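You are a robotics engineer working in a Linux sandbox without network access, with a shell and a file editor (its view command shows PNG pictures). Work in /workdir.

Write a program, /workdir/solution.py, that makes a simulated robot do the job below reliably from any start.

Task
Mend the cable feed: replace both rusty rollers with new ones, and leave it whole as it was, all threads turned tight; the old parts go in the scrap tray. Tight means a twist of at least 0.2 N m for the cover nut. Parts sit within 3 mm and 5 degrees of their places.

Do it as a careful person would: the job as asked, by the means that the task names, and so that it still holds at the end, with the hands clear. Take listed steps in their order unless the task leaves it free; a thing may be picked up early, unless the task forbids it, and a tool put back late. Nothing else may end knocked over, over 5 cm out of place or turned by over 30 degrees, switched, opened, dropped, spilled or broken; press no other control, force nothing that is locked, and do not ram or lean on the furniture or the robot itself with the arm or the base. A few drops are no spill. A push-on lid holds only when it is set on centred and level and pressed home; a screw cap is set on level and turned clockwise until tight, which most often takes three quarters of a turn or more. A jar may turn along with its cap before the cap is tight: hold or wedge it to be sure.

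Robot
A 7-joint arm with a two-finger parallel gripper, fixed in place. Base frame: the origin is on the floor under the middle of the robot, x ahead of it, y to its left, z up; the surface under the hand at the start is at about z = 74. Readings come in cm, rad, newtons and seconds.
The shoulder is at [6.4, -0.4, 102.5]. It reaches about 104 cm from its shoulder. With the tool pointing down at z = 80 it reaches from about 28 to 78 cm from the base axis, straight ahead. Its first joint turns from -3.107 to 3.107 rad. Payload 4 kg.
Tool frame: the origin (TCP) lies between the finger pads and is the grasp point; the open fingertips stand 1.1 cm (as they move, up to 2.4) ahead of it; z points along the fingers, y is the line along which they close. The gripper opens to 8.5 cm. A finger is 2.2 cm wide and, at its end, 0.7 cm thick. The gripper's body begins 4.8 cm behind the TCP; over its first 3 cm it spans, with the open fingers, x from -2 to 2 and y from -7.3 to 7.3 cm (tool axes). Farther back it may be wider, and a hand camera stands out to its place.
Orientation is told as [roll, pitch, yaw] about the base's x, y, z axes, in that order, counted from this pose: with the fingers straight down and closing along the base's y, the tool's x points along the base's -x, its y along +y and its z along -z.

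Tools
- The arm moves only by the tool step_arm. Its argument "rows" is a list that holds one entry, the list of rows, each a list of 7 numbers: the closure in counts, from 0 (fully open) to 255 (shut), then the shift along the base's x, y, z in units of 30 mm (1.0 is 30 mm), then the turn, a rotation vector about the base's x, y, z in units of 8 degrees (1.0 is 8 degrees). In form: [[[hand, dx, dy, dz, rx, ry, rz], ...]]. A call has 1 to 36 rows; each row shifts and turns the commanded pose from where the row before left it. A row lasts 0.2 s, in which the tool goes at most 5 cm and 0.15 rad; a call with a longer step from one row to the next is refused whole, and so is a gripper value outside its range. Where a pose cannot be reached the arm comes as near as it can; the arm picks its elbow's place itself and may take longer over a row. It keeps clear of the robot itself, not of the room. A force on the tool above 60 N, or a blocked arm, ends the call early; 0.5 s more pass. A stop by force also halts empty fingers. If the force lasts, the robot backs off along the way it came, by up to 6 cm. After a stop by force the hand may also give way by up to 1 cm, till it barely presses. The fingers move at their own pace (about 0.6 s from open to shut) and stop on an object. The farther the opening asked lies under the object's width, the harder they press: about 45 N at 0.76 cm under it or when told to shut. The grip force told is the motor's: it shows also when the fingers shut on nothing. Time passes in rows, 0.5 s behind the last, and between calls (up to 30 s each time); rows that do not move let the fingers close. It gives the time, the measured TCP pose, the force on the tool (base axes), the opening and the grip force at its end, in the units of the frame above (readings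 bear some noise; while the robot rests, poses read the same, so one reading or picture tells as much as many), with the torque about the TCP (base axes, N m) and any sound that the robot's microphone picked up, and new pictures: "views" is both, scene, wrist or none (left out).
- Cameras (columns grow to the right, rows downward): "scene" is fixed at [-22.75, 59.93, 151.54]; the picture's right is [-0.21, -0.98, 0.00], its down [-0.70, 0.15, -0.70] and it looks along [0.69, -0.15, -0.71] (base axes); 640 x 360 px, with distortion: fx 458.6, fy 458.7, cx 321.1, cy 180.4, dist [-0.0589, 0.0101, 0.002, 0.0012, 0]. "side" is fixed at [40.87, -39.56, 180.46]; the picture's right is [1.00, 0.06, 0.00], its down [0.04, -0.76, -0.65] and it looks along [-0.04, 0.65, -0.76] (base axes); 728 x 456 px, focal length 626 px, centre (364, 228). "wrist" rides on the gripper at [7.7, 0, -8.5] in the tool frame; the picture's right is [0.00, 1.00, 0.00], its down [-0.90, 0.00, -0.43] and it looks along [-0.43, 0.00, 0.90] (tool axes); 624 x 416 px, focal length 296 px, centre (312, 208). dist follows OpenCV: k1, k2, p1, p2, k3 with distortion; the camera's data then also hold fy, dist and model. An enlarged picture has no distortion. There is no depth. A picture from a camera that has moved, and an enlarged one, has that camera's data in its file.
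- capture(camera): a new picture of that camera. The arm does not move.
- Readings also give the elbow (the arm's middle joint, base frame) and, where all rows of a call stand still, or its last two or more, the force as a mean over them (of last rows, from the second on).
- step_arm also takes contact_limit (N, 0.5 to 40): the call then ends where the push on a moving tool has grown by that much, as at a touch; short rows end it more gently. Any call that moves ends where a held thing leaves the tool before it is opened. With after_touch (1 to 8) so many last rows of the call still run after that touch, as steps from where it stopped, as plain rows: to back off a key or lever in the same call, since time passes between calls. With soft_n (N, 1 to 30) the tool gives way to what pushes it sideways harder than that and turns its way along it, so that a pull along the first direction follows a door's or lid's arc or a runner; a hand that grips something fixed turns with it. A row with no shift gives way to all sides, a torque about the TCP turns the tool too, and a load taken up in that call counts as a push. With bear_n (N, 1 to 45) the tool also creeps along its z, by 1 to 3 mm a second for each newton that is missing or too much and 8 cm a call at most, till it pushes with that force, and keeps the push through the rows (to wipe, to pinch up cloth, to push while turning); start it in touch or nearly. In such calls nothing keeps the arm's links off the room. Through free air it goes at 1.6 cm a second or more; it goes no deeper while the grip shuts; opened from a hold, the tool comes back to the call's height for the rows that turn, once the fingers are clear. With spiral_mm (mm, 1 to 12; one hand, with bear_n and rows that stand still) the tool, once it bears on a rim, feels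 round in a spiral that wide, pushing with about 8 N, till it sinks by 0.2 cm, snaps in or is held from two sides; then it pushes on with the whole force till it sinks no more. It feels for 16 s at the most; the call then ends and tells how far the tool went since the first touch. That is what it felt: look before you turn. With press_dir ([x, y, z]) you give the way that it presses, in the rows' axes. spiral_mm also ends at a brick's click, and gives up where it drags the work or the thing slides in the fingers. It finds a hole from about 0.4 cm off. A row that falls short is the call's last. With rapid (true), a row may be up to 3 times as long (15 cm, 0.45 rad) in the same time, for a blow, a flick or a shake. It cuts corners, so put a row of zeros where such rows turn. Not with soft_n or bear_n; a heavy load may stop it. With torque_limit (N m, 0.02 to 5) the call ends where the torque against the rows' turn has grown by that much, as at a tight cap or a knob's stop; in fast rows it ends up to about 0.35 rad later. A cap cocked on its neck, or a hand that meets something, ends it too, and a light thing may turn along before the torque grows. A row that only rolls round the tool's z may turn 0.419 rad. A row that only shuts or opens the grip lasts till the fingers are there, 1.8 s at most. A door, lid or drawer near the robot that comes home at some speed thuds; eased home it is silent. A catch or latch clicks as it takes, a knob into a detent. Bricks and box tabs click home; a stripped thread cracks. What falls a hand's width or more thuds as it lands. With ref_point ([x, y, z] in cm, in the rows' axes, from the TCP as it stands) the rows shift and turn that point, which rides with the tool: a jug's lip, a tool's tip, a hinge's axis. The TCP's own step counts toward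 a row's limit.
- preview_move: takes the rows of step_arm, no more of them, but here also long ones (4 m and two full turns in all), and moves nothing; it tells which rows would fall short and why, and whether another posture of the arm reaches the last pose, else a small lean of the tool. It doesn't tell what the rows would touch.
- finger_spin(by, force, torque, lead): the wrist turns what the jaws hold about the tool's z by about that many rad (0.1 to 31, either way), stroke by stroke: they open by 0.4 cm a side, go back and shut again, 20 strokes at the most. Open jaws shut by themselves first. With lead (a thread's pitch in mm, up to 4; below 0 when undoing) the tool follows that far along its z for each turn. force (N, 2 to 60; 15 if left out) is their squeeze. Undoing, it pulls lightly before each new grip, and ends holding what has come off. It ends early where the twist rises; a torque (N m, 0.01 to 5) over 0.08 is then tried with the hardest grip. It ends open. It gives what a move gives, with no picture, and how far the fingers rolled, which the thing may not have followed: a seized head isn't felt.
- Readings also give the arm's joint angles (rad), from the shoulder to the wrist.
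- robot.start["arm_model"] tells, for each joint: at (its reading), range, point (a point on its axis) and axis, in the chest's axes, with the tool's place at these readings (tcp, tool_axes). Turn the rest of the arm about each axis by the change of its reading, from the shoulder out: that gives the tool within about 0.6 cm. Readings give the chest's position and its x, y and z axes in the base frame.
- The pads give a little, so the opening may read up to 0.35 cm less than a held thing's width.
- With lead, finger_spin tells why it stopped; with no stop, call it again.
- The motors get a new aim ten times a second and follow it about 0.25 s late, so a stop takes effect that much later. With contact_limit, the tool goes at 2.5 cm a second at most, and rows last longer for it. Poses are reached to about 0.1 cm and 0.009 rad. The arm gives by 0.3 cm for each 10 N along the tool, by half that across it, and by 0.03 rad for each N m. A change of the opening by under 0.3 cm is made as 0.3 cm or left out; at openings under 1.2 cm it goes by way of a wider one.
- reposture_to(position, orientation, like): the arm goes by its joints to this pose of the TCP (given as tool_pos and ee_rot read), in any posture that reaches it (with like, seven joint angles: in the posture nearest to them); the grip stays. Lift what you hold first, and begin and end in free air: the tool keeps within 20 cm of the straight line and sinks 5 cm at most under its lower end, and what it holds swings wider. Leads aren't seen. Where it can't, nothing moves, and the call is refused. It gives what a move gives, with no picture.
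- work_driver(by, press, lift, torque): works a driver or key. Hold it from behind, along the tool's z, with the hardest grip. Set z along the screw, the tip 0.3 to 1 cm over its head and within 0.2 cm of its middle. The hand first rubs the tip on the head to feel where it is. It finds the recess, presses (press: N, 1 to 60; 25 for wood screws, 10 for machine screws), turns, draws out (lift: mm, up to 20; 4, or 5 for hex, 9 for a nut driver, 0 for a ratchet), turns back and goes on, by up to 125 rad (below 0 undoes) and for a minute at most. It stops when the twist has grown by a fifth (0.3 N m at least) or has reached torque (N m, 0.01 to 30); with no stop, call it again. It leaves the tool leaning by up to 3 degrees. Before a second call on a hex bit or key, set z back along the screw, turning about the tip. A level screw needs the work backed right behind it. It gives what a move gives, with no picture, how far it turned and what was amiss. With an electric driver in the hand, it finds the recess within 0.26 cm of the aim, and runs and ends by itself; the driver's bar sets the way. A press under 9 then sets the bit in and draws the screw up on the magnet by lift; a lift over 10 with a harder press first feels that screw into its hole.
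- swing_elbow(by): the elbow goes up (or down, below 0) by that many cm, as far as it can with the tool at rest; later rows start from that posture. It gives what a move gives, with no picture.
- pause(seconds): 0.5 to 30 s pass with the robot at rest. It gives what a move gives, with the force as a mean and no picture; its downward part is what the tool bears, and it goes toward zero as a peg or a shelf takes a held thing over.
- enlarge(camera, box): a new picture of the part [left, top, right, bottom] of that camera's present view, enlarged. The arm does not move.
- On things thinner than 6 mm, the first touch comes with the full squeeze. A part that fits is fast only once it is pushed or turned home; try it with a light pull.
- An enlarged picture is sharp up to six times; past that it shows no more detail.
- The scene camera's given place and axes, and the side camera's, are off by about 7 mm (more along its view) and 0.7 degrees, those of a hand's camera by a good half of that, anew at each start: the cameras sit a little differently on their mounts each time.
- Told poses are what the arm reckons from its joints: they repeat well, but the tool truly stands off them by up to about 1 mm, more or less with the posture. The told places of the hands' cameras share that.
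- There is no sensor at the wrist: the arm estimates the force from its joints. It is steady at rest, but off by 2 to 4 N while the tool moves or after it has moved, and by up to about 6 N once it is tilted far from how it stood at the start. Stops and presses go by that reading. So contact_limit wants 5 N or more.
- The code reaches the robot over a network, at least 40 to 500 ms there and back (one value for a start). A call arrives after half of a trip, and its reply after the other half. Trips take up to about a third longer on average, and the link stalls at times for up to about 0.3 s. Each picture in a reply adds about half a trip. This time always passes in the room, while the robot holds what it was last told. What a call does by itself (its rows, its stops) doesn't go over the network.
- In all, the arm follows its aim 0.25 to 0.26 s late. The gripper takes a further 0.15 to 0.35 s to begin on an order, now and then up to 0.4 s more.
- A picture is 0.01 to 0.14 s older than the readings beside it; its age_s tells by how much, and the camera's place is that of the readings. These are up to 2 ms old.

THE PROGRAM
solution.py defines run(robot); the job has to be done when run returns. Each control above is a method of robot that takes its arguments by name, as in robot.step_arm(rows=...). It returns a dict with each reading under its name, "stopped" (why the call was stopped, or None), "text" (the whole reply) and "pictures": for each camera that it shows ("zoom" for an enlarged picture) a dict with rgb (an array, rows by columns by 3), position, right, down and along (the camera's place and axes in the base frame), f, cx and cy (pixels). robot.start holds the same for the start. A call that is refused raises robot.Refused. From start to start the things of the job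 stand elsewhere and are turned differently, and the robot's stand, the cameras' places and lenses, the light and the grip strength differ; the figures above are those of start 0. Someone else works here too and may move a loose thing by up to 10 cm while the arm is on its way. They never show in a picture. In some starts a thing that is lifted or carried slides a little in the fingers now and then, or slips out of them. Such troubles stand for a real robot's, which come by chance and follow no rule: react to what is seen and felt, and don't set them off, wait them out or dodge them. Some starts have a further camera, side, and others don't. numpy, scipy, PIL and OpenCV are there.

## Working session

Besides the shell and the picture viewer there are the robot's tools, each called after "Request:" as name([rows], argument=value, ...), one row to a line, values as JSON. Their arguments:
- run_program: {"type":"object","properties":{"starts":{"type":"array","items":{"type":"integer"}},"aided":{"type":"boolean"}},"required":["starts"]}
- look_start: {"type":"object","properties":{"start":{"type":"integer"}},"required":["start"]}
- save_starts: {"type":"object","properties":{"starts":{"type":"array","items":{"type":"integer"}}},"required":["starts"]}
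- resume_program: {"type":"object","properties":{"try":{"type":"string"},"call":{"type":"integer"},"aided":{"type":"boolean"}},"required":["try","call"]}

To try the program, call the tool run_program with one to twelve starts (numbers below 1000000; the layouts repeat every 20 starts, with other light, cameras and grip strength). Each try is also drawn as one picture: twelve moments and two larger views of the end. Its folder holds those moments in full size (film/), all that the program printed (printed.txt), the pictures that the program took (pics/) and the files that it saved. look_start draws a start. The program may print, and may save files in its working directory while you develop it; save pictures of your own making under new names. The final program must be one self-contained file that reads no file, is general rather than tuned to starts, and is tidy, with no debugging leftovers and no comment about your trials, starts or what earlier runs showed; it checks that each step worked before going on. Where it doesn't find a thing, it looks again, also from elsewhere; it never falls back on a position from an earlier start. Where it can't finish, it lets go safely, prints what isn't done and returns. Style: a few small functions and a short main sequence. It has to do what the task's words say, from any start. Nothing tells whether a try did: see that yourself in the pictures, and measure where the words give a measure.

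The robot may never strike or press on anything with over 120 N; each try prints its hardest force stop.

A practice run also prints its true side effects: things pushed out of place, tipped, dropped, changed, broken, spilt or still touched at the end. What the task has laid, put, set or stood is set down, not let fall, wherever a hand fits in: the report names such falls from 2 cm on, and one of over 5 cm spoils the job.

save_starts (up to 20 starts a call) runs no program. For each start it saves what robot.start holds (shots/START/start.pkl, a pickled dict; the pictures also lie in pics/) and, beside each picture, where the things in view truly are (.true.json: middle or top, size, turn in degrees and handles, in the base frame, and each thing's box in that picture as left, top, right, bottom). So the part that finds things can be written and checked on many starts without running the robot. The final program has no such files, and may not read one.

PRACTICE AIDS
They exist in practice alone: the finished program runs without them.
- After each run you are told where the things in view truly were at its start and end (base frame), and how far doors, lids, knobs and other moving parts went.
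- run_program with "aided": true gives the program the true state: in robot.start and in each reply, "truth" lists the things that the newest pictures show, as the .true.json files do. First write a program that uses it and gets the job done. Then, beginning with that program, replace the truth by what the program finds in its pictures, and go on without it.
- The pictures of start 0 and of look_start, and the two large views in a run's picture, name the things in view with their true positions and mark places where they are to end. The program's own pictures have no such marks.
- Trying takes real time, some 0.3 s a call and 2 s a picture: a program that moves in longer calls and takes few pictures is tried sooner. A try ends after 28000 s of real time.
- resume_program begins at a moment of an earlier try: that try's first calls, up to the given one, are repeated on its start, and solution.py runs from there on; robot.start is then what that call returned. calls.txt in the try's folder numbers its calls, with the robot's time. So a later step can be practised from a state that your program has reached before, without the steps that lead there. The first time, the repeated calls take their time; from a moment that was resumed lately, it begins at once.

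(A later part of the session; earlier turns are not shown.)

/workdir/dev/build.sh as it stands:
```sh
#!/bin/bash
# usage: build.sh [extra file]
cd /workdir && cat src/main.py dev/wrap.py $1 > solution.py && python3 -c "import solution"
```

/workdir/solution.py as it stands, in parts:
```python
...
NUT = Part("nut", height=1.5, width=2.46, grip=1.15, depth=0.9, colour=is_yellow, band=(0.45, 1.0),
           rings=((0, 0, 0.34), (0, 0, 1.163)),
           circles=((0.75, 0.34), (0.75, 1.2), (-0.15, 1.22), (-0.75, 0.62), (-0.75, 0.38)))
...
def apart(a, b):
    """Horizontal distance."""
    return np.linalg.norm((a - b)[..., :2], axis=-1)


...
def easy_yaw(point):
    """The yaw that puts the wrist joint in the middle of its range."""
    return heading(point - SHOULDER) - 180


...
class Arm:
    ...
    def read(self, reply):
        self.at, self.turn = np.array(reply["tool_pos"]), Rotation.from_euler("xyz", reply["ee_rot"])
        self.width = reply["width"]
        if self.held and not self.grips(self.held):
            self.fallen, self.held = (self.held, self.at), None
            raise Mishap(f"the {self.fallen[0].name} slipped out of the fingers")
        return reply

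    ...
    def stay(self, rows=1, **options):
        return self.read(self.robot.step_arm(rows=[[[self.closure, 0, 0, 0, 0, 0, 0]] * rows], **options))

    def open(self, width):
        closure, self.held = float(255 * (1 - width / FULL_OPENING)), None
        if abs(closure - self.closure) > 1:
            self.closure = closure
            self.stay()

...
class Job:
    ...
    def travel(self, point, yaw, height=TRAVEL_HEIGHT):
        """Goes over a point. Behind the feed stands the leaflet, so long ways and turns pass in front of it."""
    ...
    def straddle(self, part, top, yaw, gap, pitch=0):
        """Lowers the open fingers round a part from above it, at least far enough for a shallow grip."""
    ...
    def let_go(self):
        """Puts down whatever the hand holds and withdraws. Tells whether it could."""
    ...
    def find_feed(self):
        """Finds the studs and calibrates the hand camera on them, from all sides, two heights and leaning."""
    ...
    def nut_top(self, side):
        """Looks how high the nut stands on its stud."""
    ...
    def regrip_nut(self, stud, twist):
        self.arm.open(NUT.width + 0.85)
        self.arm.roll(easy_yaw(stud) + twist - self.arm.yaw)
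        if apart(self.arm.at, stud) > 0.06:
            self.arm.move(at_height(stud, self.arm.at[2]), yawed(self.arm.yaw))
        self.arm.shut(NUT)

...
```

Request:
run_program(starts=[53,54,55,56,57,58,59,60,61,62,63,64], aided=false)

```text
start 53: the program ran to its end; ended at 822 s after 396 calls; force stops 0; side effects: none; picture: runs/024_start53/film.png
truly, at the start (base frame, cm): feed roller middle [57.7, 36.5, 78.2], turned -45.0 degrees; feed roller middle [36.3, 44.0, 74.8], turned 152.0 degrees; feed roller middle [50.4, 46.8, 74.8], turned -161.0 degrees; feed cover middle [56.2, 35.0, 80.9], turned -45.0 degrees; cover nut middle [52.5, 38.7, 80.9], turned -45.0 degrees; cover nut middle [59.9, 31.3, 80.9], turned -45.0 degrees; rusty roller middle [54.1, 35.6, 78.2], turned -45.0 degrees; rusty roller middle [56.8, 32.9, 78.2], turned -45.0 degrees; scrap top [68.2, 18.2, 74.4], turned -62.0 degrees; scrap tray middle [68.2, 18.2, 75.4], turned -62.0 degrees; leaflet middle [70.3, 49.1, 87.3], turned -45.0 degrees
truly, at the end (base frame, cm): feed roller middle [57.7, 36.5, 78.2], turned -45.0 degrees; feed roller middle [56.7, 32.9, 78.2], turned -159.0 degrees; feed roller middle [54.2, 35.5, 78.2], turned -71.0 degrees; feed cover middle [56.1, 35.0, 80.9], turned -45.0 degrees; cover nut middle [59.9, 31.3, 80.9], turned -141.0 degrees; cover nut middle [52.5, 38.7, 80.9], turned -130.0 degrees; rusty roller middle [66.0, 17.0, 75.2], turned -4.0 degrees; rusty roller middle [70.4, 19.4, 75.2], turned -121.0 degrees; scrap top [68.2, 18.2, 74.4], turned -62.0 degrees; leaflet middle [70.3, 49.1, 87.3], turned -45.0 degrees; scrap tray middle [68.2, 18.2, 75.4], turned -62.0 degrees
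The feed is mended.

start 54: the program ran to its end; ended at 876 s after 407 calls; force stops 0; side effects: none; picture: runs/024_start54/film.png
truly, at the start (base frame, cm): feed roller middle [45.1, 58.9, 74.8], turned -135.0 degrees; feed roller middle [40.6, 41.0, 74.8], turned -23.0 degrees; feed cover middle [52.7, 45.6, 80.9], turned -45.0 degrees; cover nut middle [49.0, 49.3, 80.9], turned -45.0 degrees; cover nut middle [56.3, 41.9, 80.9], turned -45.0 degrees; rusty roller middle [50.6, 46.2, 78.2], turned -45.0 degrees; rusty roller middle [53.2, 43.5, 78.2], turned -45.0 degrees; scrap top [64.8, 27.9, 74.4], turned -44.0 degrees
truly, at the end (base frame, cm): feed roller middle [54.2, 47.1, 78.2], turned -45.0 degrees; feed roller middle [53.3, 43.5, 78.2], turned 128.0 degrees; feed roller middle [50.6, 46.2, 78.2], turned -87.0 degrees; feed cover middle [52.7, 45.7, 80.9], turned -45.0 degrees; cover nut middle [56.3, 41.9, 80.9], turned -149.0 degrees; cover nut middle [49.0, 49.3, 80.9], turned -141.0 degrees; rusty roller middle [63.1, 26.3, 75.2], turned 14.0 degrees; rusty roller middle [66.7, 29.8, 75.2], turned -103.0 degrees; scrap top [64.8, 27.9, 74.4], turned -44.0 degrees; leaflet middle [66.7, 58.8, 87.3], turned -44.0 degrees; scrap tray middle [64.8, 27.9, 75.4], turned -44.0 degrees
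The feed is mended.

start 55: the program ran to its end; ended at 905 s after 432 calls; force stops 0; side effects: none; picture: runs/024_start55/film.png
truly, at the start (base frame, cm): feed roller middle [23.1, 34.2, 74.8], turned -94.0 degrees; feed roller middle [16.7, 49.1, 74.8], turned 108.0 degrees; feed cover middle [38.5, 31.5, 80.9], turned -45.0 degrees; cover nut middle [34.9, 35.1, 80.9], turned -45.0 degrees; cover nut middle [42.2, 27.8, 80.9], turned -45.0 degrees; rusty roller middle [36.5, 32.0, 78.2], turned -45.0 degrees; rusty roller middle [39.1, 29.4, 78.2], turned -45.0 degrees; scrap top [49.8, 16.0, 74.4], turned -65.0 degrees; scrap tray middle [49.8, 16.0, 75.4], turned -65.0 degrees
truly, at the end (base frame, cm): feed roller middle [40.1, 33.0, 78.2], turned -45.0 degrees; feed roller middle [36.5, 32.0, 78.2], turned -172.0 degrees; feed roller middle [39.1, 29.4, 78.2], turned 150.0 degrees; feed cover middle [38.6, 31.5, 80.9], turned -45.0 degrees; cover nut middle [42.2, 27.8, 80.9], turned -151.0 degrees; cover nut middle [34.9, 35.1, 80.9], turned -143.0 degrees; rusty roller middle [47.6, 15.0, 75.2], turned -6.0 degrees; rusty roller middle [52.1, 17.1, 75.2], turned -124.0 degrees; scrap top [49.8, 16.0, 74.4], turned -65.0 degrees; leaflet middle [51.8, 46.4, 87.3], turned -44.0 degrees; scrap tray middle [49.8, 16.0, 75.4], turned -65.0 degrees
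fit a new roller: the new roller slipped out of the fingers
The feed is mended.

start 56: the program ran to its end; ended at 1081 s after 460 calls; force stops 0; side effects: none; picture: runs/024_start56/film.png
truly, at the start (base frame, cm): feed roller middle [51.0, 26.0, 74.8], turned 81.0 degrees; feed roller middle [36.6, 38.3, 74.8], turned -7.0 degrees; feed cover middle [52.7, 38.5, 80.9], turned -45.0 degrees; cover nut middle [49.0, 42.2, 80.9], turned -45.0 degrees; cover nut middle [56.3, 34.9, 80.9], turned -45.0 degrees; rusty roller middle [50.6, 39.1, 78.2], turned -45.0 degrees; rusty roller middle [53.2, 36.5, 78.2], turned -45.0 degrees; scrap top [67.0, 16.3, 74.4], turned -71.0 degrees
truly, at the end (base frame, cm): feed roller middle [54.2, 40.1, 78.2], turned -45.0 degrees; feed roller middle [53.2, 36.4, 78.2], turned 157.0 degrees; feed roller middle [50.6, 39.1, 78.2], turned -73.0 degrees; feed cover middle [52.7, 38.6, 80.9], turned -45.0 degrees; cover nut middle [56.3, 34.9, 80.9], turned -146.0 degrees; cover nut middle [49.0, 42.2, 80.9], turned 111.0 degrees; rusty roller middle [69.6, 17.2, 75.2], turned -12.0 degrees; rusty roller middle [64.8, 15.5, 75.2], turned -131.0 degrees; scrap top [67.0, 16.3, 74.4], turned -71.0 degrees; leaflet middle [65.0, 54.0, 87.3], turned -47.0 degrees; scrap tray middle [67.0, 16.3, 75.4], turned -71.0 degrees
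take off a nut: the nut slipped out of the fingers
The feed is mended.

start 57: the program ran to its end; ended at 814 s after 405 calls; force stops 0; side effects: none; picture: runs/024_start57/film.png
truly, at the start (base frame, cm): feed roller middle [50.7, 29.5, 78.2], turned -45.0 degrees; feed roller middle [42.7, 59.3, 74.8], turned 167.0 degrees; feed roller middle [32.8, 49.2, 74.8], turned 2.0 degrees; feed cover middle [49.1, 27.9, 80.9], turned -45.0 degrees; cover nut middle [45.5, 31.6, 80.9], turned -45.0 degrees; cover nut middle [52.8, 24.3, 80.9], turned -45.0 degrees; rusty roller middle [47.1, 28.5, 78.2], turned -45.0 degrees; rusty roller middle [49.7, 25.9, 78.2], turned -45.0 degrees; scrap top [66.5, 7.1, 74.4], turned -25.0 degrees; leaflet middle [65.8, 38.2, 87.3], turned -45.0 degrees; scrap tray middle [66.5, 7.1, 75.4], turned -25.0 degrees
truly, at the end (base frame, cm): feed roller middle [50.7, 29.5, 78.2], turned -45.0 degrees; feed roller middle [49.7, 25.9, 78.2], turned -31.0 degrees; feed roller middle [47.0, 28.5, 78.2], turned -74.0 degrees; feed cover middle [49.2, 27.9, 80.9], turned -45.0 degrees; cover nut middle [52.8, 24.3, 80.9], turned -128.0 degrees; cover nut middle [45.5, 31.6, 80.9], turned -125.0 degrees; rusty roller middle [65.5, 4.9, 75.2], turned 34.0 degrees; rusty roller middle [67.6, 9.4, 75.2], turned -81.0 degrees; scrap top [66.6, 7.1, 74.4], turned -25.0 degrees; leaflet middle [65.8, 38.2, 87.3], turned -45.0 degrees; scrap tray middle [66.6, 7.1, 75.4], turned -25.0 degrees
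The feed is mended.

start 58: the program ran to its end; ended at 1082 s after 400 calls; force stops 0; side effects: none; picture: runs/024_start58/film.png
truly, at the start (base frame, cm): feed roller middle [32.4, 53.1, 74.8], turned -88.0 degrees; feed roller middle [24.4, 61.6, 74.8], turned -161.0 degrees; feed cover middle [45.6, 38.5, 80.9], turned -45.0 degrees; cover nut middle [41.9, 42.2, 80.9], turned -45.0 degrees; cover nut middle [49.3, 34.9, 80.9], turned -45.0 degrees; rusty roller middle [43.5, 39.1, 78.2], turned -45.0 degrees; rusty roller middle [46.2, 36.5, 78.2], turned -45.0 degrees; scrap top [53.4, 22.5, 74.4], turned -6.0 degrees; leaflet middle [59.7, 52.6, 87.3], turned -45.0 degrees; scrap tray middle [53.4, 22.5, 75.4], turned -6.0 degrees
truly, at the end (base frame, cm): feed roller middle [47.1, 40.1, 78.2], turned -45.0 degrees; feed roller middle [43.6, 39.1, 78.2], turned -170.0 degrees; feed roller middle [46.1, 36.4, 78.2], turned 3.0 degrees; feed cover middle [45.6, 38.6, 80.9], turned -45.0 degrees; cover nut middle [49.3, 34.9, 80.9], turned -161.0 degrees; cover nut middle [41.9, 42.2, 80.9], turned -28.0 degrees; rusty roller middle [53.2, 20.1, 75.2], turned 52.0 degrees; rusty roller middle [53.8, 25.2, 75.2], turned -64.0 degrees; scrap top [53.4, 22.5, 74.4], turned -6.0 degrees; leaflet middle [59.7, 52.6, 87.3], turned -45.0 degrees; scrap tray middle [53.4, 22.5, 75.4], turned -6.0 degrees
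The feed is mended.

start 59: the program ran to its end; ended at 902 s after 397 calls; force stops 0; side effects: none; picture: runs/024_start59/film.png
truly, at the start (base frame, cm): feed roller middle [57.7, 36.5, 78.2], turned -45.0 degrees; feed roller middle [53.1, 24.9, 74.8], turned -9.0 degrees; feed roller middle [44.6, 33.3, 74.8], turned -61.0 degrees; feed cover middle [56.2, 35.0, 80.9], turned -45.0 degrees; cover nut middle [52.5, 38.7, 80.9], turned -45.0 degrees; cover nut middle [59.9, 31.3, 80.9], turned -45.0 degrees; rusty roller middle [54.1, 35.6, 78.2], turned -45.0 degrees; rusty roller middle [56.8, 32.9, 78.2], turned -45.0 degrees; scrap top [75.1, 14.5, 74.4], turned -50.0 degrees
truly, at the end (base frame, cm): feed roller middle [57.7, 36.5, 78.2], turned -45.0 degrees; feed roller middle [54.2, 35.5, 78.2], turned -52.0 degrees; feed roller middle [56.8, 32.9, 78.2], turned 2.0 degrees; feed cover middle [56.3, 35.0, 80.9], turned -45.0 degrees; cover nut middle [59.9, 31.3, 80.9], turned -141.0 degrees; cover nut middle [52.5, 38.7, 80.9], turned -135.0 degrees; rusty roller middle [73.4, 13.0, 75.2], turned 9.0 degrees; rusty roller middle [77.1, 16.2, 75.2], turned -109.0 degrees; scrap top [75.1, 14.5, 74.4], turned -50.0 degrees; leaflet middle [69.5, 49.2, 87.3], turned -45.0 degrees; scrap tray middle [75.1, 14.5, 75.4], turned -50.0 degrees
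The feed is mended.

start 60: the program ran to its end; ended at 1142 s after 450 calls; force stops 0; side effects: none; picture: runs/024_start60/film.png
truly, at the start (base frame, cm): feed roller middle [40.0, 47.1, 78.2], turned -45.0 degrees; feed roller middle [39.5, 30.9, 74.8], turned 49.0 degrees; feed roller middle [28.5, 73.2, 74.8], turned -127.0 degrees; feed cover middle [38.5, 45.6, 80.9], turned -45.0 degrees; cover nut middle [34.9, 49.3, 80.9], turned -45.0 degrees; cover nut middle [42.2, 41.9, 80.9], turned -45.0 degrees; rusty roller middle [36.5, 46.2, 78.2], turned -45.0 degrees; rusty roller middle [39.1, 43.5, 78.2], turned -45.0 degrees; scrap top [54.6, 30.5, 74.4], turned -37.0 degrees; scrap tray middle [54.6, 30.5, 75.4], turned -37.0 degrees
truly, at the end (base frame, cm): feed roller middle [40.0, 47.1, 78.2], turned -45.0 degrees; feed roller middle [36.5, 46.2, 78.2], turned -8.0 degrees; feed roller middle [39.1, 43.5, 78.2], turned -95.0 degrees; feed cover middle [38.5, 45.7, 80.9], turned -45.0 degrees; cover nut middle [42.2, 41.9, 80.9], turned -161.0 degrees; cover nut middle [34.9, 49.3, 80.9], turned 154.0 degrees; rusty roller middle [53.1, 28.7, 75.2], turned 22.0 degrees; rusty roller middle [56.1, 32.6, 75.2], turned -97.0 degrees; scrap top [54.6, 30.5, 74.4], turned -37.0 degrees; leaflet middle [55.8, 55.7, 87.3], turned -45.0 degrees; scrap tray middle [54.6, 30.5, 75.4], turned -37.0 degrees
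take off a nut: the nut slipped out of the fingers
fit a new roller: the new roller sits askew in the fingers
The feed is mended.

start 61: the program ran to its end; ended at 1133 s after 497 calls; force stops 0; side effects: none; picture: runs/024_start61/film.png
truly, at the start (base frame, cm): feed roller middle [57.4, 33.2, 74.8], turned -162.0 degrees; feed roller middle [24.8, 48.4, 74.8], turned 0.0 degrees; feed cover middle [45.6, 38.5, 80.9], turned -45.0 degrees; cover nut middle [41.9, 42.2, 80.9], turned -45.0 degrees; cover nut middle [49.3, 34.9, 80.9], turned -45.0 degrees; rusty roller middle [43.5, 39.1, 78.2], turned -45.0 degrees; rusty roller middle [46.2, 36.5, 78.2], turned -45.0 degrees; scrap top [60.1, 17.8, 74.4], turned -32.0 degrees
truly, at the end (base frame, cm): feed roller middle [47.1, 40.1, 78.2], turned -45.0 degrees; feed roller middle [43.6, 39.1, 78.2], turned 1.0 degrees; feed roller middle [46.1, 36.5, 78.2], turned 36.0 degrees; feed cover middle [45.7, 38.6, 80.9], turned -45.0 degrees; cover nut middle [49.3, 34.9, 80.9], turned -153.0 degrees; cover nut middle [41.9, 42.2, 80.9], turned -141.0 degrees; rusty roller middle [58.7, 15.8, 75.2], turned -100.0 degrees; rusty roller middle [61.5, 19.9, 75.2], turned -92.0 degrees; scrap top [60.1, 17.8, 74.4], turned -32.0 degrees; leaflet middle [59.6, 52.2, 87.3], turned -46.0 degrees; scrap tray middle [60.1, 17.8, 75.4], turned -32.0 degrees
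scrap a rusty roller: the rusty roller slipped out of the fingers
put on a nut: the nut slipped out of the fingers
The feed is mended.

start 62: the program ran to its end; ended at 1115 s after 403 calls; force stops 0; side effects: none; picture: runs/024_start62/film.png
truly, at the start (base frame, cm): feed roller middle [50.7, 29.5, 78.2], turned -45.0 degrees; feed roller middle [31.2, 34.9, 74.8], turned 72.0 degrees; feed roller middle [40.0, 36.8, 74.8], turned -128.0 degrees; feed cover middle [49.1, 27.9, 80.9], turned -45.0 degrees; cover nut middle [45.5, 31.6, 80.9], turned -45.0 degrees; cover nut middle [52.8, 24.3, 80.9], turned -45.0 degrees; rusty roller middle [47.1, 28.5, 78.2], turned -45.0 degrees; rusty roller middle [49.7, 25.9, 78.2], turned -45.0 degrees; scrap top [60.2, 12.7, 74.4], turned -44.0 degrees; leaflet middle [64.0, 40.8, 87.3], turned -47.0 degrees
truly, at the end (base frame, cm): feed roller middle [50.7, 29.5, 78.2], turned -45.0 degrees; feed roller middle [49.7, 25.9, 78.2], turned 121.0 degrees; feed roller middle [47.0, 28.5, 78.2], turned 111.0 degrees; feed cover middle [49.2, 28.0, 80.9], turned -45.0 degrees; cover nut middle [52.8, 24.3, 80.9], turned -147.0 degrees; cover nut middle [45.5, 31.6, 80.9], turned -134.0 degrees; rusty roller middle [58.4, 11.0, 75.2], turned 15.0 degrees; rusty roller middle [62.1, 14.6, 75.2], turned -103.0 degrees; scrap top [60.2, 12.7, 74.4], turned -44.0 degrees; leaflet middle [64.0, 40.8, 87.3], turned -47.0 degrees; scrap tray middle [60.2, 12.7, 75.4], turned -44.0 degrees
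The feed is mended.

start 63: the program ran to its end; ended at 822 s after 405 calls; force stops 0; side effects: none; picture: runs/024_start63/film.png
truly, at the start (base frame, cm): feed roller middle [40.1, 33.0, 78.2], turned -45.0 degrees; feed roller middle [25.8, 56.0, 74.8], turned -173.0 degrees; feed roller middle [26.6, 27.8, 74.8], turned 102.0 degrees; feed cover middle [38.5, 31.5, 80.9], turned -45.0 degrees; cover nut middle [34.9, 35.1, 80.9], turned -45.0 degrees; cover nut middle [42.2, 27.8, 80.9], turned -45.0 degrees; rusty roller middle [36.5, 32.0, 78.2], turned -45.0 degrees; rusty roller middle [39.1, 29.4, 78.2], turned -45.0 degrees; scrap top [49.6, 9.5, 74.4], turned -29.0 degrees; scrap tray middle [49.6, 9.5, 75.4], turned -29.0 degrees; leaflet middle [52.6, 45.5, 87.3], turned -45.0 degrees
truly, at the end (base frame, cm): feed roller middle [40.1, 33.0, 78.2], turned -45.0 degrees; feed roller middle [39.1, 29.4, 78.2], turned -8.0 degrees; feed roller middle [36.5, 32.0, 78.2], turned 35.0 degrees; feed cover middle [38.5, 31.6, 80.9], turned -45.0 degrees; cover nut middle [42.2, 27.8, 80.9], turned -148.0 degrees; cover nut middle [34.9, 35.1, 80.9], turned -142.0 degrees; rusty roller middle [48.4, 7.3, 75.2], turned 30.0 degrees; rusty roller middle [50.9, 11.7, 75.2], turned -87.0 degrees; scrap top [49.6, 9.5, 74.4], turned -29.0 degrees; leaflet middle [52.6, 45.5, 87.3], turned -45.0 degrees; scrap tray middle [49.6, 9.5, 75.4], turned -29.0 degrees
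The feed is mended.

start 64: the program ran to its end; ended at 916 s after 410 calls; force stops 0; side effects: none; picture: runs/024_start64/film.png
truly, at the start (base frame, cm): feed roller middle [37.9, 64.4, 74.8], turned -72.0 degrees; feed roller middle [27.6, 59.1, 74.8], turned -69.0 degrees; feed cover middle [45.6, 52.7, 80.9], turned -45.0 degrees; cover nut middle [41.9, 56.4, 80.9], turned -45.0 degrees; cover nut middle [49.3, 49.0, 80.9], turned -45.0 degrees; rusty roller middle [43.5, 53.2, 78.2], turned -45.0 degrees; rusty roller middle [46.2, 50.6, 78.2], turned -45.0 degrees; scrap top [59.0, 30.2, 74.4], turned -35.0 degrees; scrap tray middle [59.0, 30.2, 75.4], turned -35.0 degrees
truly, at the end (base frame, cm): feed roller middle [47.1, 54.2, 78.2], turned -45.0 degrees; feed roller middle [46.1, 50.6, 78.2], turned -71.0 degrees; feed roller middle [43.6, 53.2, 78.2], turned -153.0 degrees; feed cover middle [45.7, 52.7, 80.9], turned -45.0 degrees; cover nut middle [49.3, 49.0, 80.9], turned -160.0 degrees; cover nut middle [41.9, 56.4, 80.9], turned -157.0 degrees; rusty roller middle [60.5, 32.2, 75.2], turned 24.0 degrees; rusty roller middle [57.6, 28.3, 75.2], turned -94.0 degrees; scrap top [59.0, 30.2, 74.4], turned -35.0 degrees; leaflet middle [59.7, 66.7, 87.3], turned -45.0 degrees; scrap tray middle [59.0, 30.2, 75.4], turned -35.0 degrees
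The feed is mended.
```

```bash
cd /workdir && ls runs/024_start58; tail -75 runs/024_start58/calls.txt | cut -c1-220; cat dev/tight.py
```

```text
calls.txt
film
film.png
pics
printed.txt
solution.py
326 779.0 s step_arm
327 780.0 s step_arm
328 781.0 s step_arm
329 782.4 s step_arm
330 784.0 s step_arm
331 785.0 s step_arm
332 786.3 s step_arm
333 787.4 s step_arm
334 788.4 s step_arm
335 791.5 s step_arm
336 794.0 s step_arm
337 795.4 s step_arm
338 797.2 s step_arm
339 798.1 s step_arm
340 800.0 s step_arm
341 801.0 s step_arm
342 801.2 s enlarge
343 803.2 s step_arm
344 804.1 s step_arm
345 806.9 s step_arm
346 808.5 s step_arm
347 809.9 s step_arm
348 810.9 s step_arm
349 811.9 s step_arm
350 812.9 s step_arm
351 817.4 s step_arm
352 818.5 s step_arm
353 819.5 s step_arm
354 820.7 s step_arm
355 822.7 s step_arm
356 825.2 s step_arm
357 826.2 s step_arm
358 827.6 s step_arm
359 832.3 s step_arm
360 833.7 s step_arm
361 838.6 s step_arm
362 840.1 s step_arm
363 844.8 s step_arm
364 846.2 s step_arm
365 850.9 s step_arm
366 852.4 s step_arm
367 857.2 s step_arm
368 858.5 s step_arm
369 863.2 s step_arm
370 864.6 s step_arm
371 869.3 s step_arm
372 870.6 s step_arm
373 875.3 s step_arm
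374 876.3 s step_arm
375 877.7 s step_arm
376 882.3 s step_arm
377 883.7 s step_arm
378 888.4 s step_arm
379 889.7 s step_arm
380 897.7 s step_arm
381 899.0 s step_arm
382 903.8 s step_arm
383 905.2 s step_arm
384 909.9 s step_arm
385 911.6 s step_arm
386 914.1 s step_arm
387 915.1 s step_arm
388 916.5 s step_arm
389 995.2 s finger_spin
390 1065.9 s finger_spin
391 1067.3 s step_arm
392 1069.4 s step_arm
393 1070.8 s step_arm
394 1072.3 s step_arm
395 1073.7 s step_arm
396 1074.8 s step_arm
397 1075.8 s step_arm
398 1076.8 s step_arm
399 1078.6 s step_arm
400 1082.0 s reposture_to

# ======== torque curve of the nuts
def _yaw(r, stud): return [(t['yaw'], t['centre'][2]) for t in r.get('truth') or [] if t['name'] == 'cover nut' and apart(np.array(t['centre']), stud) < 1]
def _curve(job, stud, step, n, label, reps=4):
    arm = job.arm; out = []; y0 = arm.yaw; robot = job.robot
    for k in range(n):
        r = arm.read(robot.step_arm(rows=[[[arm.closure, 0, 0, 0, 0, 0, step / 8]]]))
        m = [r['moment'][2]] + [arm.stay()['moment'][2] for _ in range(reps - 1)]
        out.append('%.0f:%.2f~%.2f%s' % (arm.yaw - y0, np.mean(m), np.std(m), '(%d)' % _yaw(r, stud)[0][0] if _yaw(r, stud) else ''))
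    _print(label, ' '.join(out))
def _run(robot):
    job = Job(robot); job.find_feed(); arm = job.arm
    for side in (-1, 1):
        stud = job.stud(side)
        job.travel(stud, easy_yaw(stud)); job.straddle(NUT, job.nut_top(side), arm.yaw, gap=0.85)
        _curve(job, stud, -4, 4, 'open cw'); _curve(job, stud, 4, 4, 'open ccw')
        job.regrip_nut(stud, 0)
        _curve(job, stud, 2, 14, 'undo'); _curve(job, stud, -10, 8, 'tighten', 1); _curve(job, stud, -3, 26, 'tighten')
        for k in range(3):
            job.regrip_nut(stud, 100); arm.roll(-200); r = arm.stay(); _print('hard', _yaw(r, stud), r['moment'][2], r['finger_force'], [l for l in r['text'].split('\n') if 'heard' in l])
        job.regrip_nut(stud, 0)
        _curve(job, stud, 3, 16, 'undo')
        arm.open(3.4)
    job.let_go()
```

View /workdir/runs/024_start58/film.png

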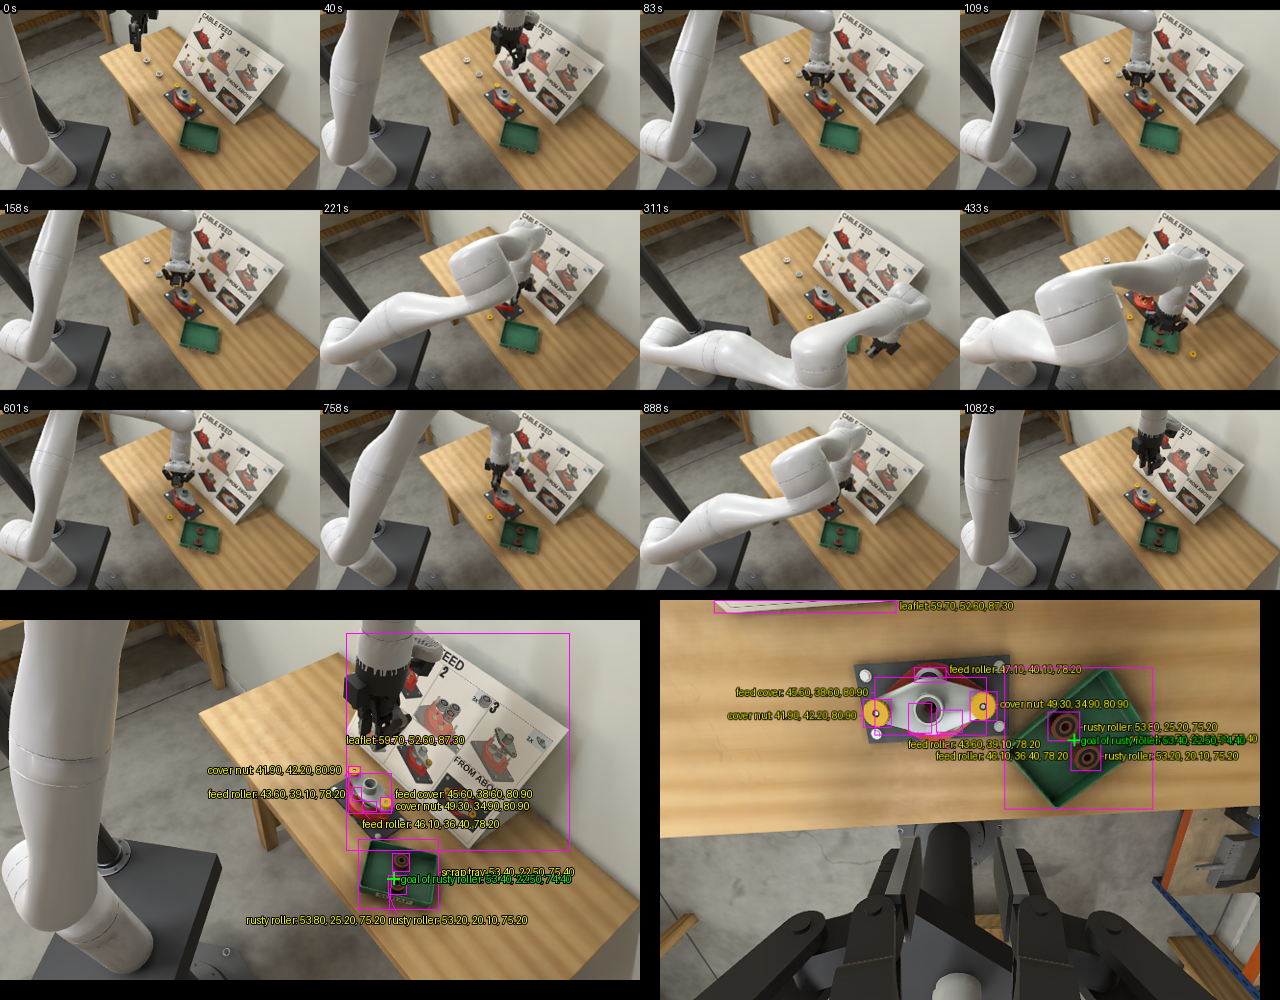

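```bash
cd /workdir && cp solution.py src/final_v1.py && cat > dev/meas.py <<'E'

# ======== break-loose torque of the nuts as they stand
def _yaw(r, stud): return [(t['yaw'], t['centre'][2]) for t in r.get('truth') or [] if t['name'] == 'cover nut' and apart(np.array(t['centre']), stud) < 1]
def _curve(job, stud, step, n, label, reps=3):
    arm = job.arm; out = []; y0 = arm.yaw; robot = job.robot
    for k in range(n):
        r = arm.read(robot.step_arm(rows=[[[arm.closure, 0, 0, 0, 0, 0, step / 8]]]))
        m = [r['moment'][2]] + [arm.stay()['moment'][2] for _ in range(reps - 1)]
        out.append('%.0f:%.2f%s' % (arm.yaw - y0, np.mean(m), '(%d)' % _yaw(r, stud)[0][0] if _yaw(r, stud) else ''))
    _print(label, ' '.join(out))
def _run(robot):
    r = robot.step_arm(rows=[[[0, 0, 0, 0, 0, 0, 0]]], views='both'); robot.start = r
    job = Job(robot); job.find_feed(); arm = job.arm
    for side in (-1, 1):
        stud = job.stud(side)
        job.travel(stud, easy_yaw(stud)); top = job.nut_top(side); job.straddle(NUT, top, arm.yaw, gap=0.85)
        _print('nut', stud.round(1), 'top over stud', (top - stud)[2].round(3))
        _curve(job, stud, -4, 2, 'open cw'); _curve(job, stud, 4, 2, 'open ccw')
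        job.regrip_nut(stud, 0); arm.stay(views='wrist')
        _curve(job, stud, 2, 8, 'undo'); _curve(job, stud, 5, 10, 'undo'); _curve(job, stud, -8, 14, 'tighten', 1)
        arm.open(3.4)
    job.let_go()
E
bash dev/build.sh dev/meas.py; for s in 56 58 60; do tail -1 runs/024_start$s/calls.txt; grep -c finger_spin runs/024_start$s/calls.txt; done; for s in 53 54 55 56 57 58 59 60 61 62 63 64; do echo -n "$s: "; awk '{if($4=="finger_spin") printf "%.0f ", $2-p; p=$2}' runs/024_start$s/calls.txt; echo; done
```

```text
460 1080.6 s reposture_to
2
400 1082.0 s reposture_to
4
450 1142.2 s reposture_to
4
53: 40 40 
54: 29 38 
55: 59 28 
56: 38 29 
57: 29 29 
58: 72 12 79 71 
59: 38 30 
60: 56 50 59 37 
61: 28 38 
62: 62 43 79 60 
63: 28 40 
64: 69 40 
```

Request:
resume_program(try="024_start58", call=400, aided=true)

```text
start 58: the program ran to its end; ended at 1314 s after 202 calls; force stops 0; side effects: none; picture: runs/025_start58/film.png
truly, at the start (base frame, cm): feed roller middle [32.4, 53.1, 74.8], turned -88.0 degrees; feed roller middle [24.4, 61.6, 74.8], turned -161.0 degrees; feed cover middle [45.6, 38.5, 80.9], turned -45.0 degrees; cover nut middle [41.9, 42.2, 80.9], turned -45.0 degrees; cover nut middle [49.3, 34.9, 80.9], turned -45.0 degrees; rusty roller middle [43.5, 39.1, 78.2], turned -45.0 degrees; rusty roller middle [46.2, 36.5, 78.2], turned -45.0 degrees; scrap top [53.4, 22.5, 74.4], turned -6.0 degrees; leaflet middle [59.7, 52.6, 87.3], turned -45.0 degrees; scrap tray middle [53.4, 22.5, 75.4], turned -6.0 degrees
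truly, at the end (base frame, cm): feed roller middle [47.1, 40.1, 78.2], turned -45.0 degrees; feed roller middle [43.6, 39.1, 78.2], turned -170.0 degrees; feed roller middle [46.1, 36.4, 78.2], turned 3.0 degrees; feed cover middle [45.6, 38.6, 80.9], turned -45.0 degrees; cover nut middle [49.3, 34.9, 80.9], turned -158.0 degrees; cover nut middle [41.9, 42.2, 80.9], turned -23.0 degrees; rusty roller middle [53.2, 20.1, 75.2], turned 52.0 degrees; rusty roller middle [53.8, 25.2, 75.2], turned -64.0 degrees; scrap top [53.4, 22.5, 74.4], turned -6.0 degrees; leaflet middle [59.7, 52.6, 87.3], turned -45.0 degrees; scrap tray middle [53.4, 22.5, 75.4], turned -6.0 degrees
nut [41.9 42.3 81.6] top over stud 0.085
open cw -4:-0.10(-28) -8:-0.35(-28)
open ccw 4:-0.18(-28) 8:-0.23(-28)
undo 2:-0.15(-28) 4:-0.33(-27) 6:-0.32(-27) 8:-0.49(-26) 10:-0.51(-26) 12:-0.44(-25) 14:-0.43(-24) 16:-0.62(-24)
undo 5:-0.22(-24) 10:-0.20(-23) 15:-0.52(-22) 20:-0.40(-17) 25:-0.46(-13) 30:-0.35(-8) 35:-0.27(-3) 40:-0.31(3) 45:-0.22(8) 50:-0.28(13)
tighten -8:-0.12(6) -15:-0.04(-1) -23:0.05(-7) -31:0.26(-13) -39:0.11(-18) -48:0.22(-18) -55:0.08(-19) -63:0.29(-21) -72:-0.03(-22) -80:-0.20(-22) -87:0.22(-22) -95:0.06(-22) -103:0.01(-22) -111:0.05(-23)
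nut [49.2 35.  81.6] top over stud 0.058
open cw -4:-0.21(-161) -8:-0.21(-161)
open ccw 4:-0.30(-161) 8:-0.10(-161)
undo 2:-0.42(-161) 4:-0.23(-161) 6:-0.13(-160) 8:-0.41(-160) 10:-0.37(-160) 12:-0.27(-160) 14:-0.26(-160) 16:-0.42(-160)
undo 5:-0.39(-159) 10:-0.39(-159) 15:-0.44(-158) 20:-0.24(-158) 25:-0.75(-158) 30:-0.59(-157) 35:-0.46(-156) 40:-0.30(-156) 45:-0.34(-156) 50:-0.61(-156)
tighten -7:0.22(-156) -16:0.00(-156) -23:-0.13(-156) -31:0.22(-156) -40:-0.07(-156) -47:0.03(-157) -55:-0.05(-157) -63:-0.07(-157) -71:0.16(-157) -79:0.13(-157) -87:0.08(-158) -95:-0.02(-158) -103:-0.02(-158) -112:-0.17(-158)
```

```bash
cd /workdir && ls runs | tail -40 | tr '\n' ' '; for d in runs/021_* runs/022_*; do echo == $d; cut -c1-700 $d/printed.txt | head -24; done
```

```text
020_start20 020_start26 020_start29 020_start30 020_start32 020_start33 020_start34 020_start35 020_start36 020_start38 020_start39 020_start41 021_start32 022_start30 022_start32 023_start40 023_start42 023_start43 023_start44 023_start45 023_start46 023_start47 023_start48 023_start49 023_start50 023_start51 023_start52 024_start53 024_start54 024_start55 024_start56 024_start57 024_start58 024_start59 024_start60 024_start61 024_start62 024_start63 024_start64 025_start58 == runs/021_start32
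open cw -4:-0.04(-133) -8:-0.15(-133) -12:-0.08(-133) -16:-0.14(-133)
open ccw 4:-0.26(-133) 8:-0.13(-133) 12:-0.18(-133) 16:-0.45(-133)
undo 1:-0.33(-133) 4:-0.41(-132) 6:-0.61(-132) 8:-0.15(-132) 10:-0.44(-130) 12:-0.28(-129)
undo 6:-0.21(-123) 12:-0.14(-117) 18:-0.16(-111) 24:-0.03(-105) 30:-0.13(-99) 36:-0.05(-93) 42:-0.09(-87) 48:-0.13(-81) 54:-0.30(-75) 60:-0.16(-69) 66:-0.15(-63) 72:-0.10(-57) 78:-0.02(-51) 84:-0.07(-45)
tighten -5:-0.13(-50) -10:-0.09(-55) -15:-0.09(-60) -20:-0.03(-65) -25:-0.15(-70) -30:-0.12(-75) -35:-0.07(-80) -40:-0.11(-85) -45:-0.15(-90) -50:-0.14(-95) -55:-0.21(-100) -60:-0.14(-105) -65:-0.08(-109) -70:-0.11(-114) -75:-0.14(-119) -80:-0.05(-124) -84:-0.02(-128) -90:0.22(-131) -94:0.22(-134) -100:-0.02(-135) -105:0.15(-135) -110:-0.07(-135) -115:-0.03(-136) -119:-0.12(-137) -124:0.00(-138) -130:-0.08(-138)
open cw -4:-0.06(-143) -8:-0.08(-143) -12:-0.12(-143) -16:-0.24(-143)
open ccw 4:-0.26(-143) 8:-0.18(-143) 12:-0.18(-143) 16:-0.12(-143)
undo 2:-0.18(-143) 4:-0.29(-143) 6:-0.33(-142) 8:-0.46(-142) 10:-0.06(-140) 12:-0.28(-138)
undo 6:-0.31(-132) 12:-0.31(-126) 18:-0.10(-121) 24:-0.35(-115) 30:-0.27(-109) 36:-0.17(-103) 42:-0.18(-96) 48:-0.03(-91) 55:-0.23(-84) 60:-0.08(-78) 66:-0.05(-73) 72:-0.11(-67) 78:-0.26(-61) 84:-0.26(-55)
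tighten -5:-0.16(-60) -10:-0.18(-64) -15:-0.33(-69) -20:-0.32(-74) -25:-0.21(-80) -30:-0.25(-85) -35:-0.26(-89) -39:-0.28(-94) -44:-0.10(-99) -50:-0.05(-104) -54:-0.08(-109) -60:-0.08(-114) -65:-0.07(-119) -69:0.02(-124) -74:-0.09(-129) -79:-0.11(-134) -84:0.18(-138) -89:0.12(-142) -94:0.08(-145) -99:0.02(-146) -104:-0.05(-146) -109:0.14(-146) -114:0.06(-147) -119:0.38(-149) -124:0.16(-150) -129:0.04(-150)
== runs/022_start30
open cw -4:0.20~0.00(-45) -8:0.15~0.01(-45) -12:0.11~0.00(-45) -16:0.18~0.00(-45)
open ccw 4:0.21~0.00(-45) 8:0.18~0.00(-45) 12:0.16~0.00(-45) 16:0.21~0.01(-45)
undo 2:0.20~0.02(-43) 4:0.17~0.01(-41) 6:0.11~0.01(-39) 8:0.17~0.01(-37) 10:0.19~0.01(-35) 12:0.24~0.02(-33) 14:0.20~0.01(-31) 16:0.20~0.01(-29) 18:0.23~0.01(-27) 20:0.23~0.00(-25) 22:0.22~0.01(-23) 24:0.24~0.01(-21) 26:0.16~0.01(-19) 28:0.14~0.01(-17)
tighten -10:0.13~0.00(-27) -20:0.13~0.00(-37) -30:0.18~0.00(-47) -39:0.32~0.00(-57) -49:0.51~0.00(-66) -59:0.28~0.00(-72) -69:0.59~0.00(-76) -79:0.62~0.00(-83)
tighten -4:0.43~0.12(-84) -6:0.49~0.08(-85) -10:0.43~0.09(-85) -13:0.48~0.13(-86) -16:0.38~0.06(-86) -19:0.29~0.07(-86) -22:0.36~0.07(-86) -25:0.44~0.09(-86) -28:0.40~0.10(-86) -31:0.45~0.11(-87) -34:0.46~0.08(-87) -36:0.38~0.11(-87) -40:0.35~0.12(-88) -43:0.23~0.09(-88) -46:0.35~0.11(-88) -48:0.42~0.14(-88) -51:0.48~0.14(-89) -55:0.32~0.09(-89) -57:0.39~0.11(-90) -61:0.28~0.12(-90) -64:0.17~0.12(-90) -67:0.21~0.11(-90) -70:0.22~0.10(-90) -73:0.27~0.09(-90) -76:0.34~0.08(-90) -79:0.48~0.14(-91)
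hard [(-92.0, 80.9)] 0.09 54.0 []
hard [(-93.0, 80.9)] 0.02 53.9 []
hard [(-94.0, 80.9)] 0.32 54.0 []
undo 3:0.02~0.16(-93) 6:0.07~0.17(-93) 9:0.02~0.15(-93) 12:0.20~0.25(-92) 15:0.02~0.10(-92) 18:-0.04~0.14(-89) 21:0.05~0.15(-86) 24:-0.07~0.09(-84) 27:0.03~0.07(-81) 30:-0.12~0.10(-78) 33:0.01~0.07(-75) 36:-0.11~0.06(-72) 39:-0.06~0.11(-69) 42:-0.03~0.07(-66) 45:0.10~0.11(-63) 48:0.12~0.07(-59)
open cw -4:0.15~0.00(-45) -8:0.12~0.00(-45) -12:0.07~0.00(-45) -16:0.11~0.00(-45)
open ccw 4:0.10~0.00(-45) 8:0.21~0.01(-45) 12:0.20~0.00(-45) 16:0.14~0.01(-45)
undo 2:0.02~0.02(-43) 4:0.00~0.01(-41) 6:0.07~0.03(-39) 8:0.07~0.01(-37) 10:0.07~0.01(-35) 12:0.10~0.01(-33) 14:0.08~0.01(-31) 16:0.10~0.01(-29) 18:0.16~0.01(-27) 20:0.19~0.02(-25) 22:0.15~0.01(-23) 24:0.11~0.00(-21) 26:0.13~0.00(-19) 28:0.08~0.01(-17)
tighten -10:0.21~0.00(-27) -20:0.19~0.00(-37) -30:0.16~0.00(-47) -40:0.27~0.00(-57) -50:0.37~0.00(-66) -59:0.48~0.00(-76) -69:0.62~0.00(-83) -79:0.58~0.00(-86)
tighten -4:0.33~0.09(-86) -7:0.28~0.11(-86) -10:0.20~0.13(-86) -12:0.24~0.07(-86) -15:0.36~0.08(-86) -18:0.41~0.14(-86) -21:0.29~0.11(-87) -24:0.27~0.04(-87) -28:0.30~0.12(-88) -30:0.27~0.10(-88) -34:0.27~0.08(-88) -37:0.38~0.11(-88) -39:0.43~0.14(-88) -42:0.46~0.11(-89) -45:0.35~0.13(-89) -48:0.33~0.14(-90) -52:0.34~0.10(-90) -55:0.31~0.13(-91) -58:0.22~0.13(-91) -61:0.27~0.09(-91) -64:0.30~0.16(-91) -66:0.49~0.10(-91) -69:0.47~0.11(-91) -72:0.39~0.14(-91) -75:0.37~0.10(-92) -79:0.35~0.12(-92)
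hard [(-93.0, 80.9)] 0.17 54.0 []
hard [(-94.0, 80.9)] 0.31 53.3 []
hard [(-95.0, 80.9)] 0.44 53.8 []
undo 3:0.12~0.17(-95) 6:-0.00~0.15(-94) 9:0.09~0.06(-94) 12:0.20~0.18(-94) 15:0.19~0.08(-93) 18:0.05~0.08(-93) 21:-0.01~0.10(-93) 24:-0.11~0.13(-91) 27:-0.24~0.06(-89) 30:-0.07~0.12(-86) 33:-0.08~0.08(-83) 36:-0.01~0.16(-80) 39:-0.01~0.14(-77) 42:-0.07~0.09(-74) 45:0.03~0.08(-71) 48:0.07~0.04(-68)
== runs/022_start32
open cw -4:-0.18~0.00(-45) -8:-0.13~0.00(-45) -12:-0.15~0.00(-45) -16:0.02~0.01(-45)
open ccw 4:0.06~0.01(-45) 8:0.00~0.01(-45) 12:-0.01~0.02(-45) 16:-0.11~0.00(-45)
undo 2:-0.12~0.02(-43) 4:-0.12~0.04(-41) 6:-0.12~0.02(-39) 8:-0.00~0.01(-37) 10:0.02~0.02(-35) 12:0.06~0.01(-33) 14:0.04~0.02(-31) 16:-0.03~0.02(-29) 18:-0.02~0.01(-27) 20:-0.10~0.01(-25) 22:0.02~0.02(-23) 24:-0.07~0.01(-20) 26:-0.06~0.01(-19) 28:0.04~0.01(-17)
tighten -10:0.07~0.00(-27) -20:0.01~0.00(-37) -30:-0.14~0.00(-47) -40:0.17~0.00(-57) -50:0.22~0.00(-66) -60:0.13~0.00(-76) -70:0.33~0.00(-78) -79:0.36~0.00(-80)
tighten -3:0.04~0.14(-81) -6:0.09~0.12(-82) -9:0.07~0.07(-83) -12:0.06~0.12(-84) -16:-0.06~0.13(-84) -19:0.04~0.08(-84) -22:0.04~0.08(-85) -25:-0.08~0.08(-85) -28:-0.04~0.11(-85) -30:0.12~0.12(-85) -34:0.12~0.09(-85) -36:0.03~0.12(-86) -40:0.04~0.09(-86) -43:0.04~0.14(-87) -46:-0.00~0.12(-87) -49:0.02~0.07(-87) -52:-0.01~0.16(-87) -55:0.18~0.13(-88) -57:0.14~0.18(-88) -60:0.05~0.11(-89) -64:0.05~0.19(-89) -67:-0.12~0.14(-89) -70:0.05~0.10(-89) -73:-0.04~0.16(-89) -76:-0.18~0.11(-89) -79:-0.04~0.08(-90)
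hard [(-91.0, 80.9)] -0.08 39.0 []
hard [(-92.0, 80.9)] 0.06 39.3 []
hard [(-92.0, 80.9)] -0.05 39.1 []
undo 3:-0.18~0.14(-92) 6:-0.24~0.11(-92) 9:-0.36~0.08(-91) 12:-0.26~0.20(-90) 15:-0.37~0.17(-89) 18:-0.21~0.20(-89) 21:-0.05~0.15(-88) 24:-0.17~0.15(-88) 27:-0.20~0.05(-87) 30:-0.23~0.11(-87) 33:-0.30~0.12(-87) 36:-0.38~0.21(-86) 39:-0.38~0.12(-86) 42:-0.16~0.18(-83) 45:-0.23~0.12(-80) 48:-0.34~0.10(-78)
open cw -4:-0.13~0.00(-45) -8:-0.32~0.00(-45) -12:-0.15~0.00(-45) -16:-0.22~0.00(-45)
open ccw 4:-0.08~0.00(-45) 8:-0.07~0.00(-45) 12:-0.13~0.00(-45) 16:-0.07~0.02(-45)
undo 2:-0.10~0.04(-43) 4:-0.07~0.01(-41) 6:-0.05~0.04(-39) 8:-0.08~0.03(-37) 10:-0.14~0.03(-35) 12:-0.16~0.02(-33) 14:-0.12~0.04(-31) 16:-0.21~0.01(-30) 18:-0.19~0.02(-28) 20:-0.23~0.01(-25) 22:-0.23~0.01(-24) 24:-0.22~0.02(-22) 26:-0.13~0.01(-20) 28:-0.17~0.01(-18)
tighten -10:-0.22~0.00(-27) -20:-0.17~0.00(-38) -30:-0.08~0.00(-47) -40:-0.08~0.00(-57) -50:-0.02~0.00(-67) -59:0.24~0.00(-73) -69:0.21~0.00(-79) -79:0.25~0.00(-83)
tighten -4:0.05~0.15(-83) -7:0.22~0.09(-84) -10:0.07~0.18(-84) -13:-0.09~0.15(-84) -16:-0.14~0.12(-84) -19:-0.01~0.09(-84) -22:0.09~0.12(-84) -25:0.07~0.13(-85) -28:0.13~0.12(-85) -31:0.00~0.09(-86) -34:-0.11~0.16(-86) -37:-0.08~0.11(-86) -40:0.06~0.13(-86) -43:0.04~0.14(-87) -46:0.22~0.15(-87) -48:0.19~0.16(-88) -52:0.02~0.16(-88) -55:-0.03~0.12(-88) -58:0.01~0.08(-89) -61:-0.16~0.12(-89) -64:-0.08~0.08(-89) -67:-0.08~0.18(-89) -70:-0.06~0.14(-89) -73:0.08~0.13(-89) -76:0.10~0.14(-90) -79:-0.05~0.13(-90)
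hard [(-91.0, 80.9)] -0.03 39.3 []
hard [(-92.0, 80.9)] 0.16 39.2 []
hard [(-93.0, 80.9)] -0.06 38.4 []
undo 3:-0.30~0.10(-93) 6:-0.34~0.18(-93) 9:-0.39~0.06(-92) 12:-0.15~0.11(-92) 15:-0.24~0.14(-91) 18:-0.38~0.15(-91) 21:-0.26~0.15(-90) 24:-0.27~0.20(-89) 27:-0.26~0.14(-89) 30:-0.38~0.16(-88) 33:-0.20~0.16(-87) 36:-0.35~0.14(-87) 39:-0.16~0.13(-87) 42:-0.25~0.09(-86) 45:-0.27~0.12(-86) 48:-0.31~0.14(-86)
```

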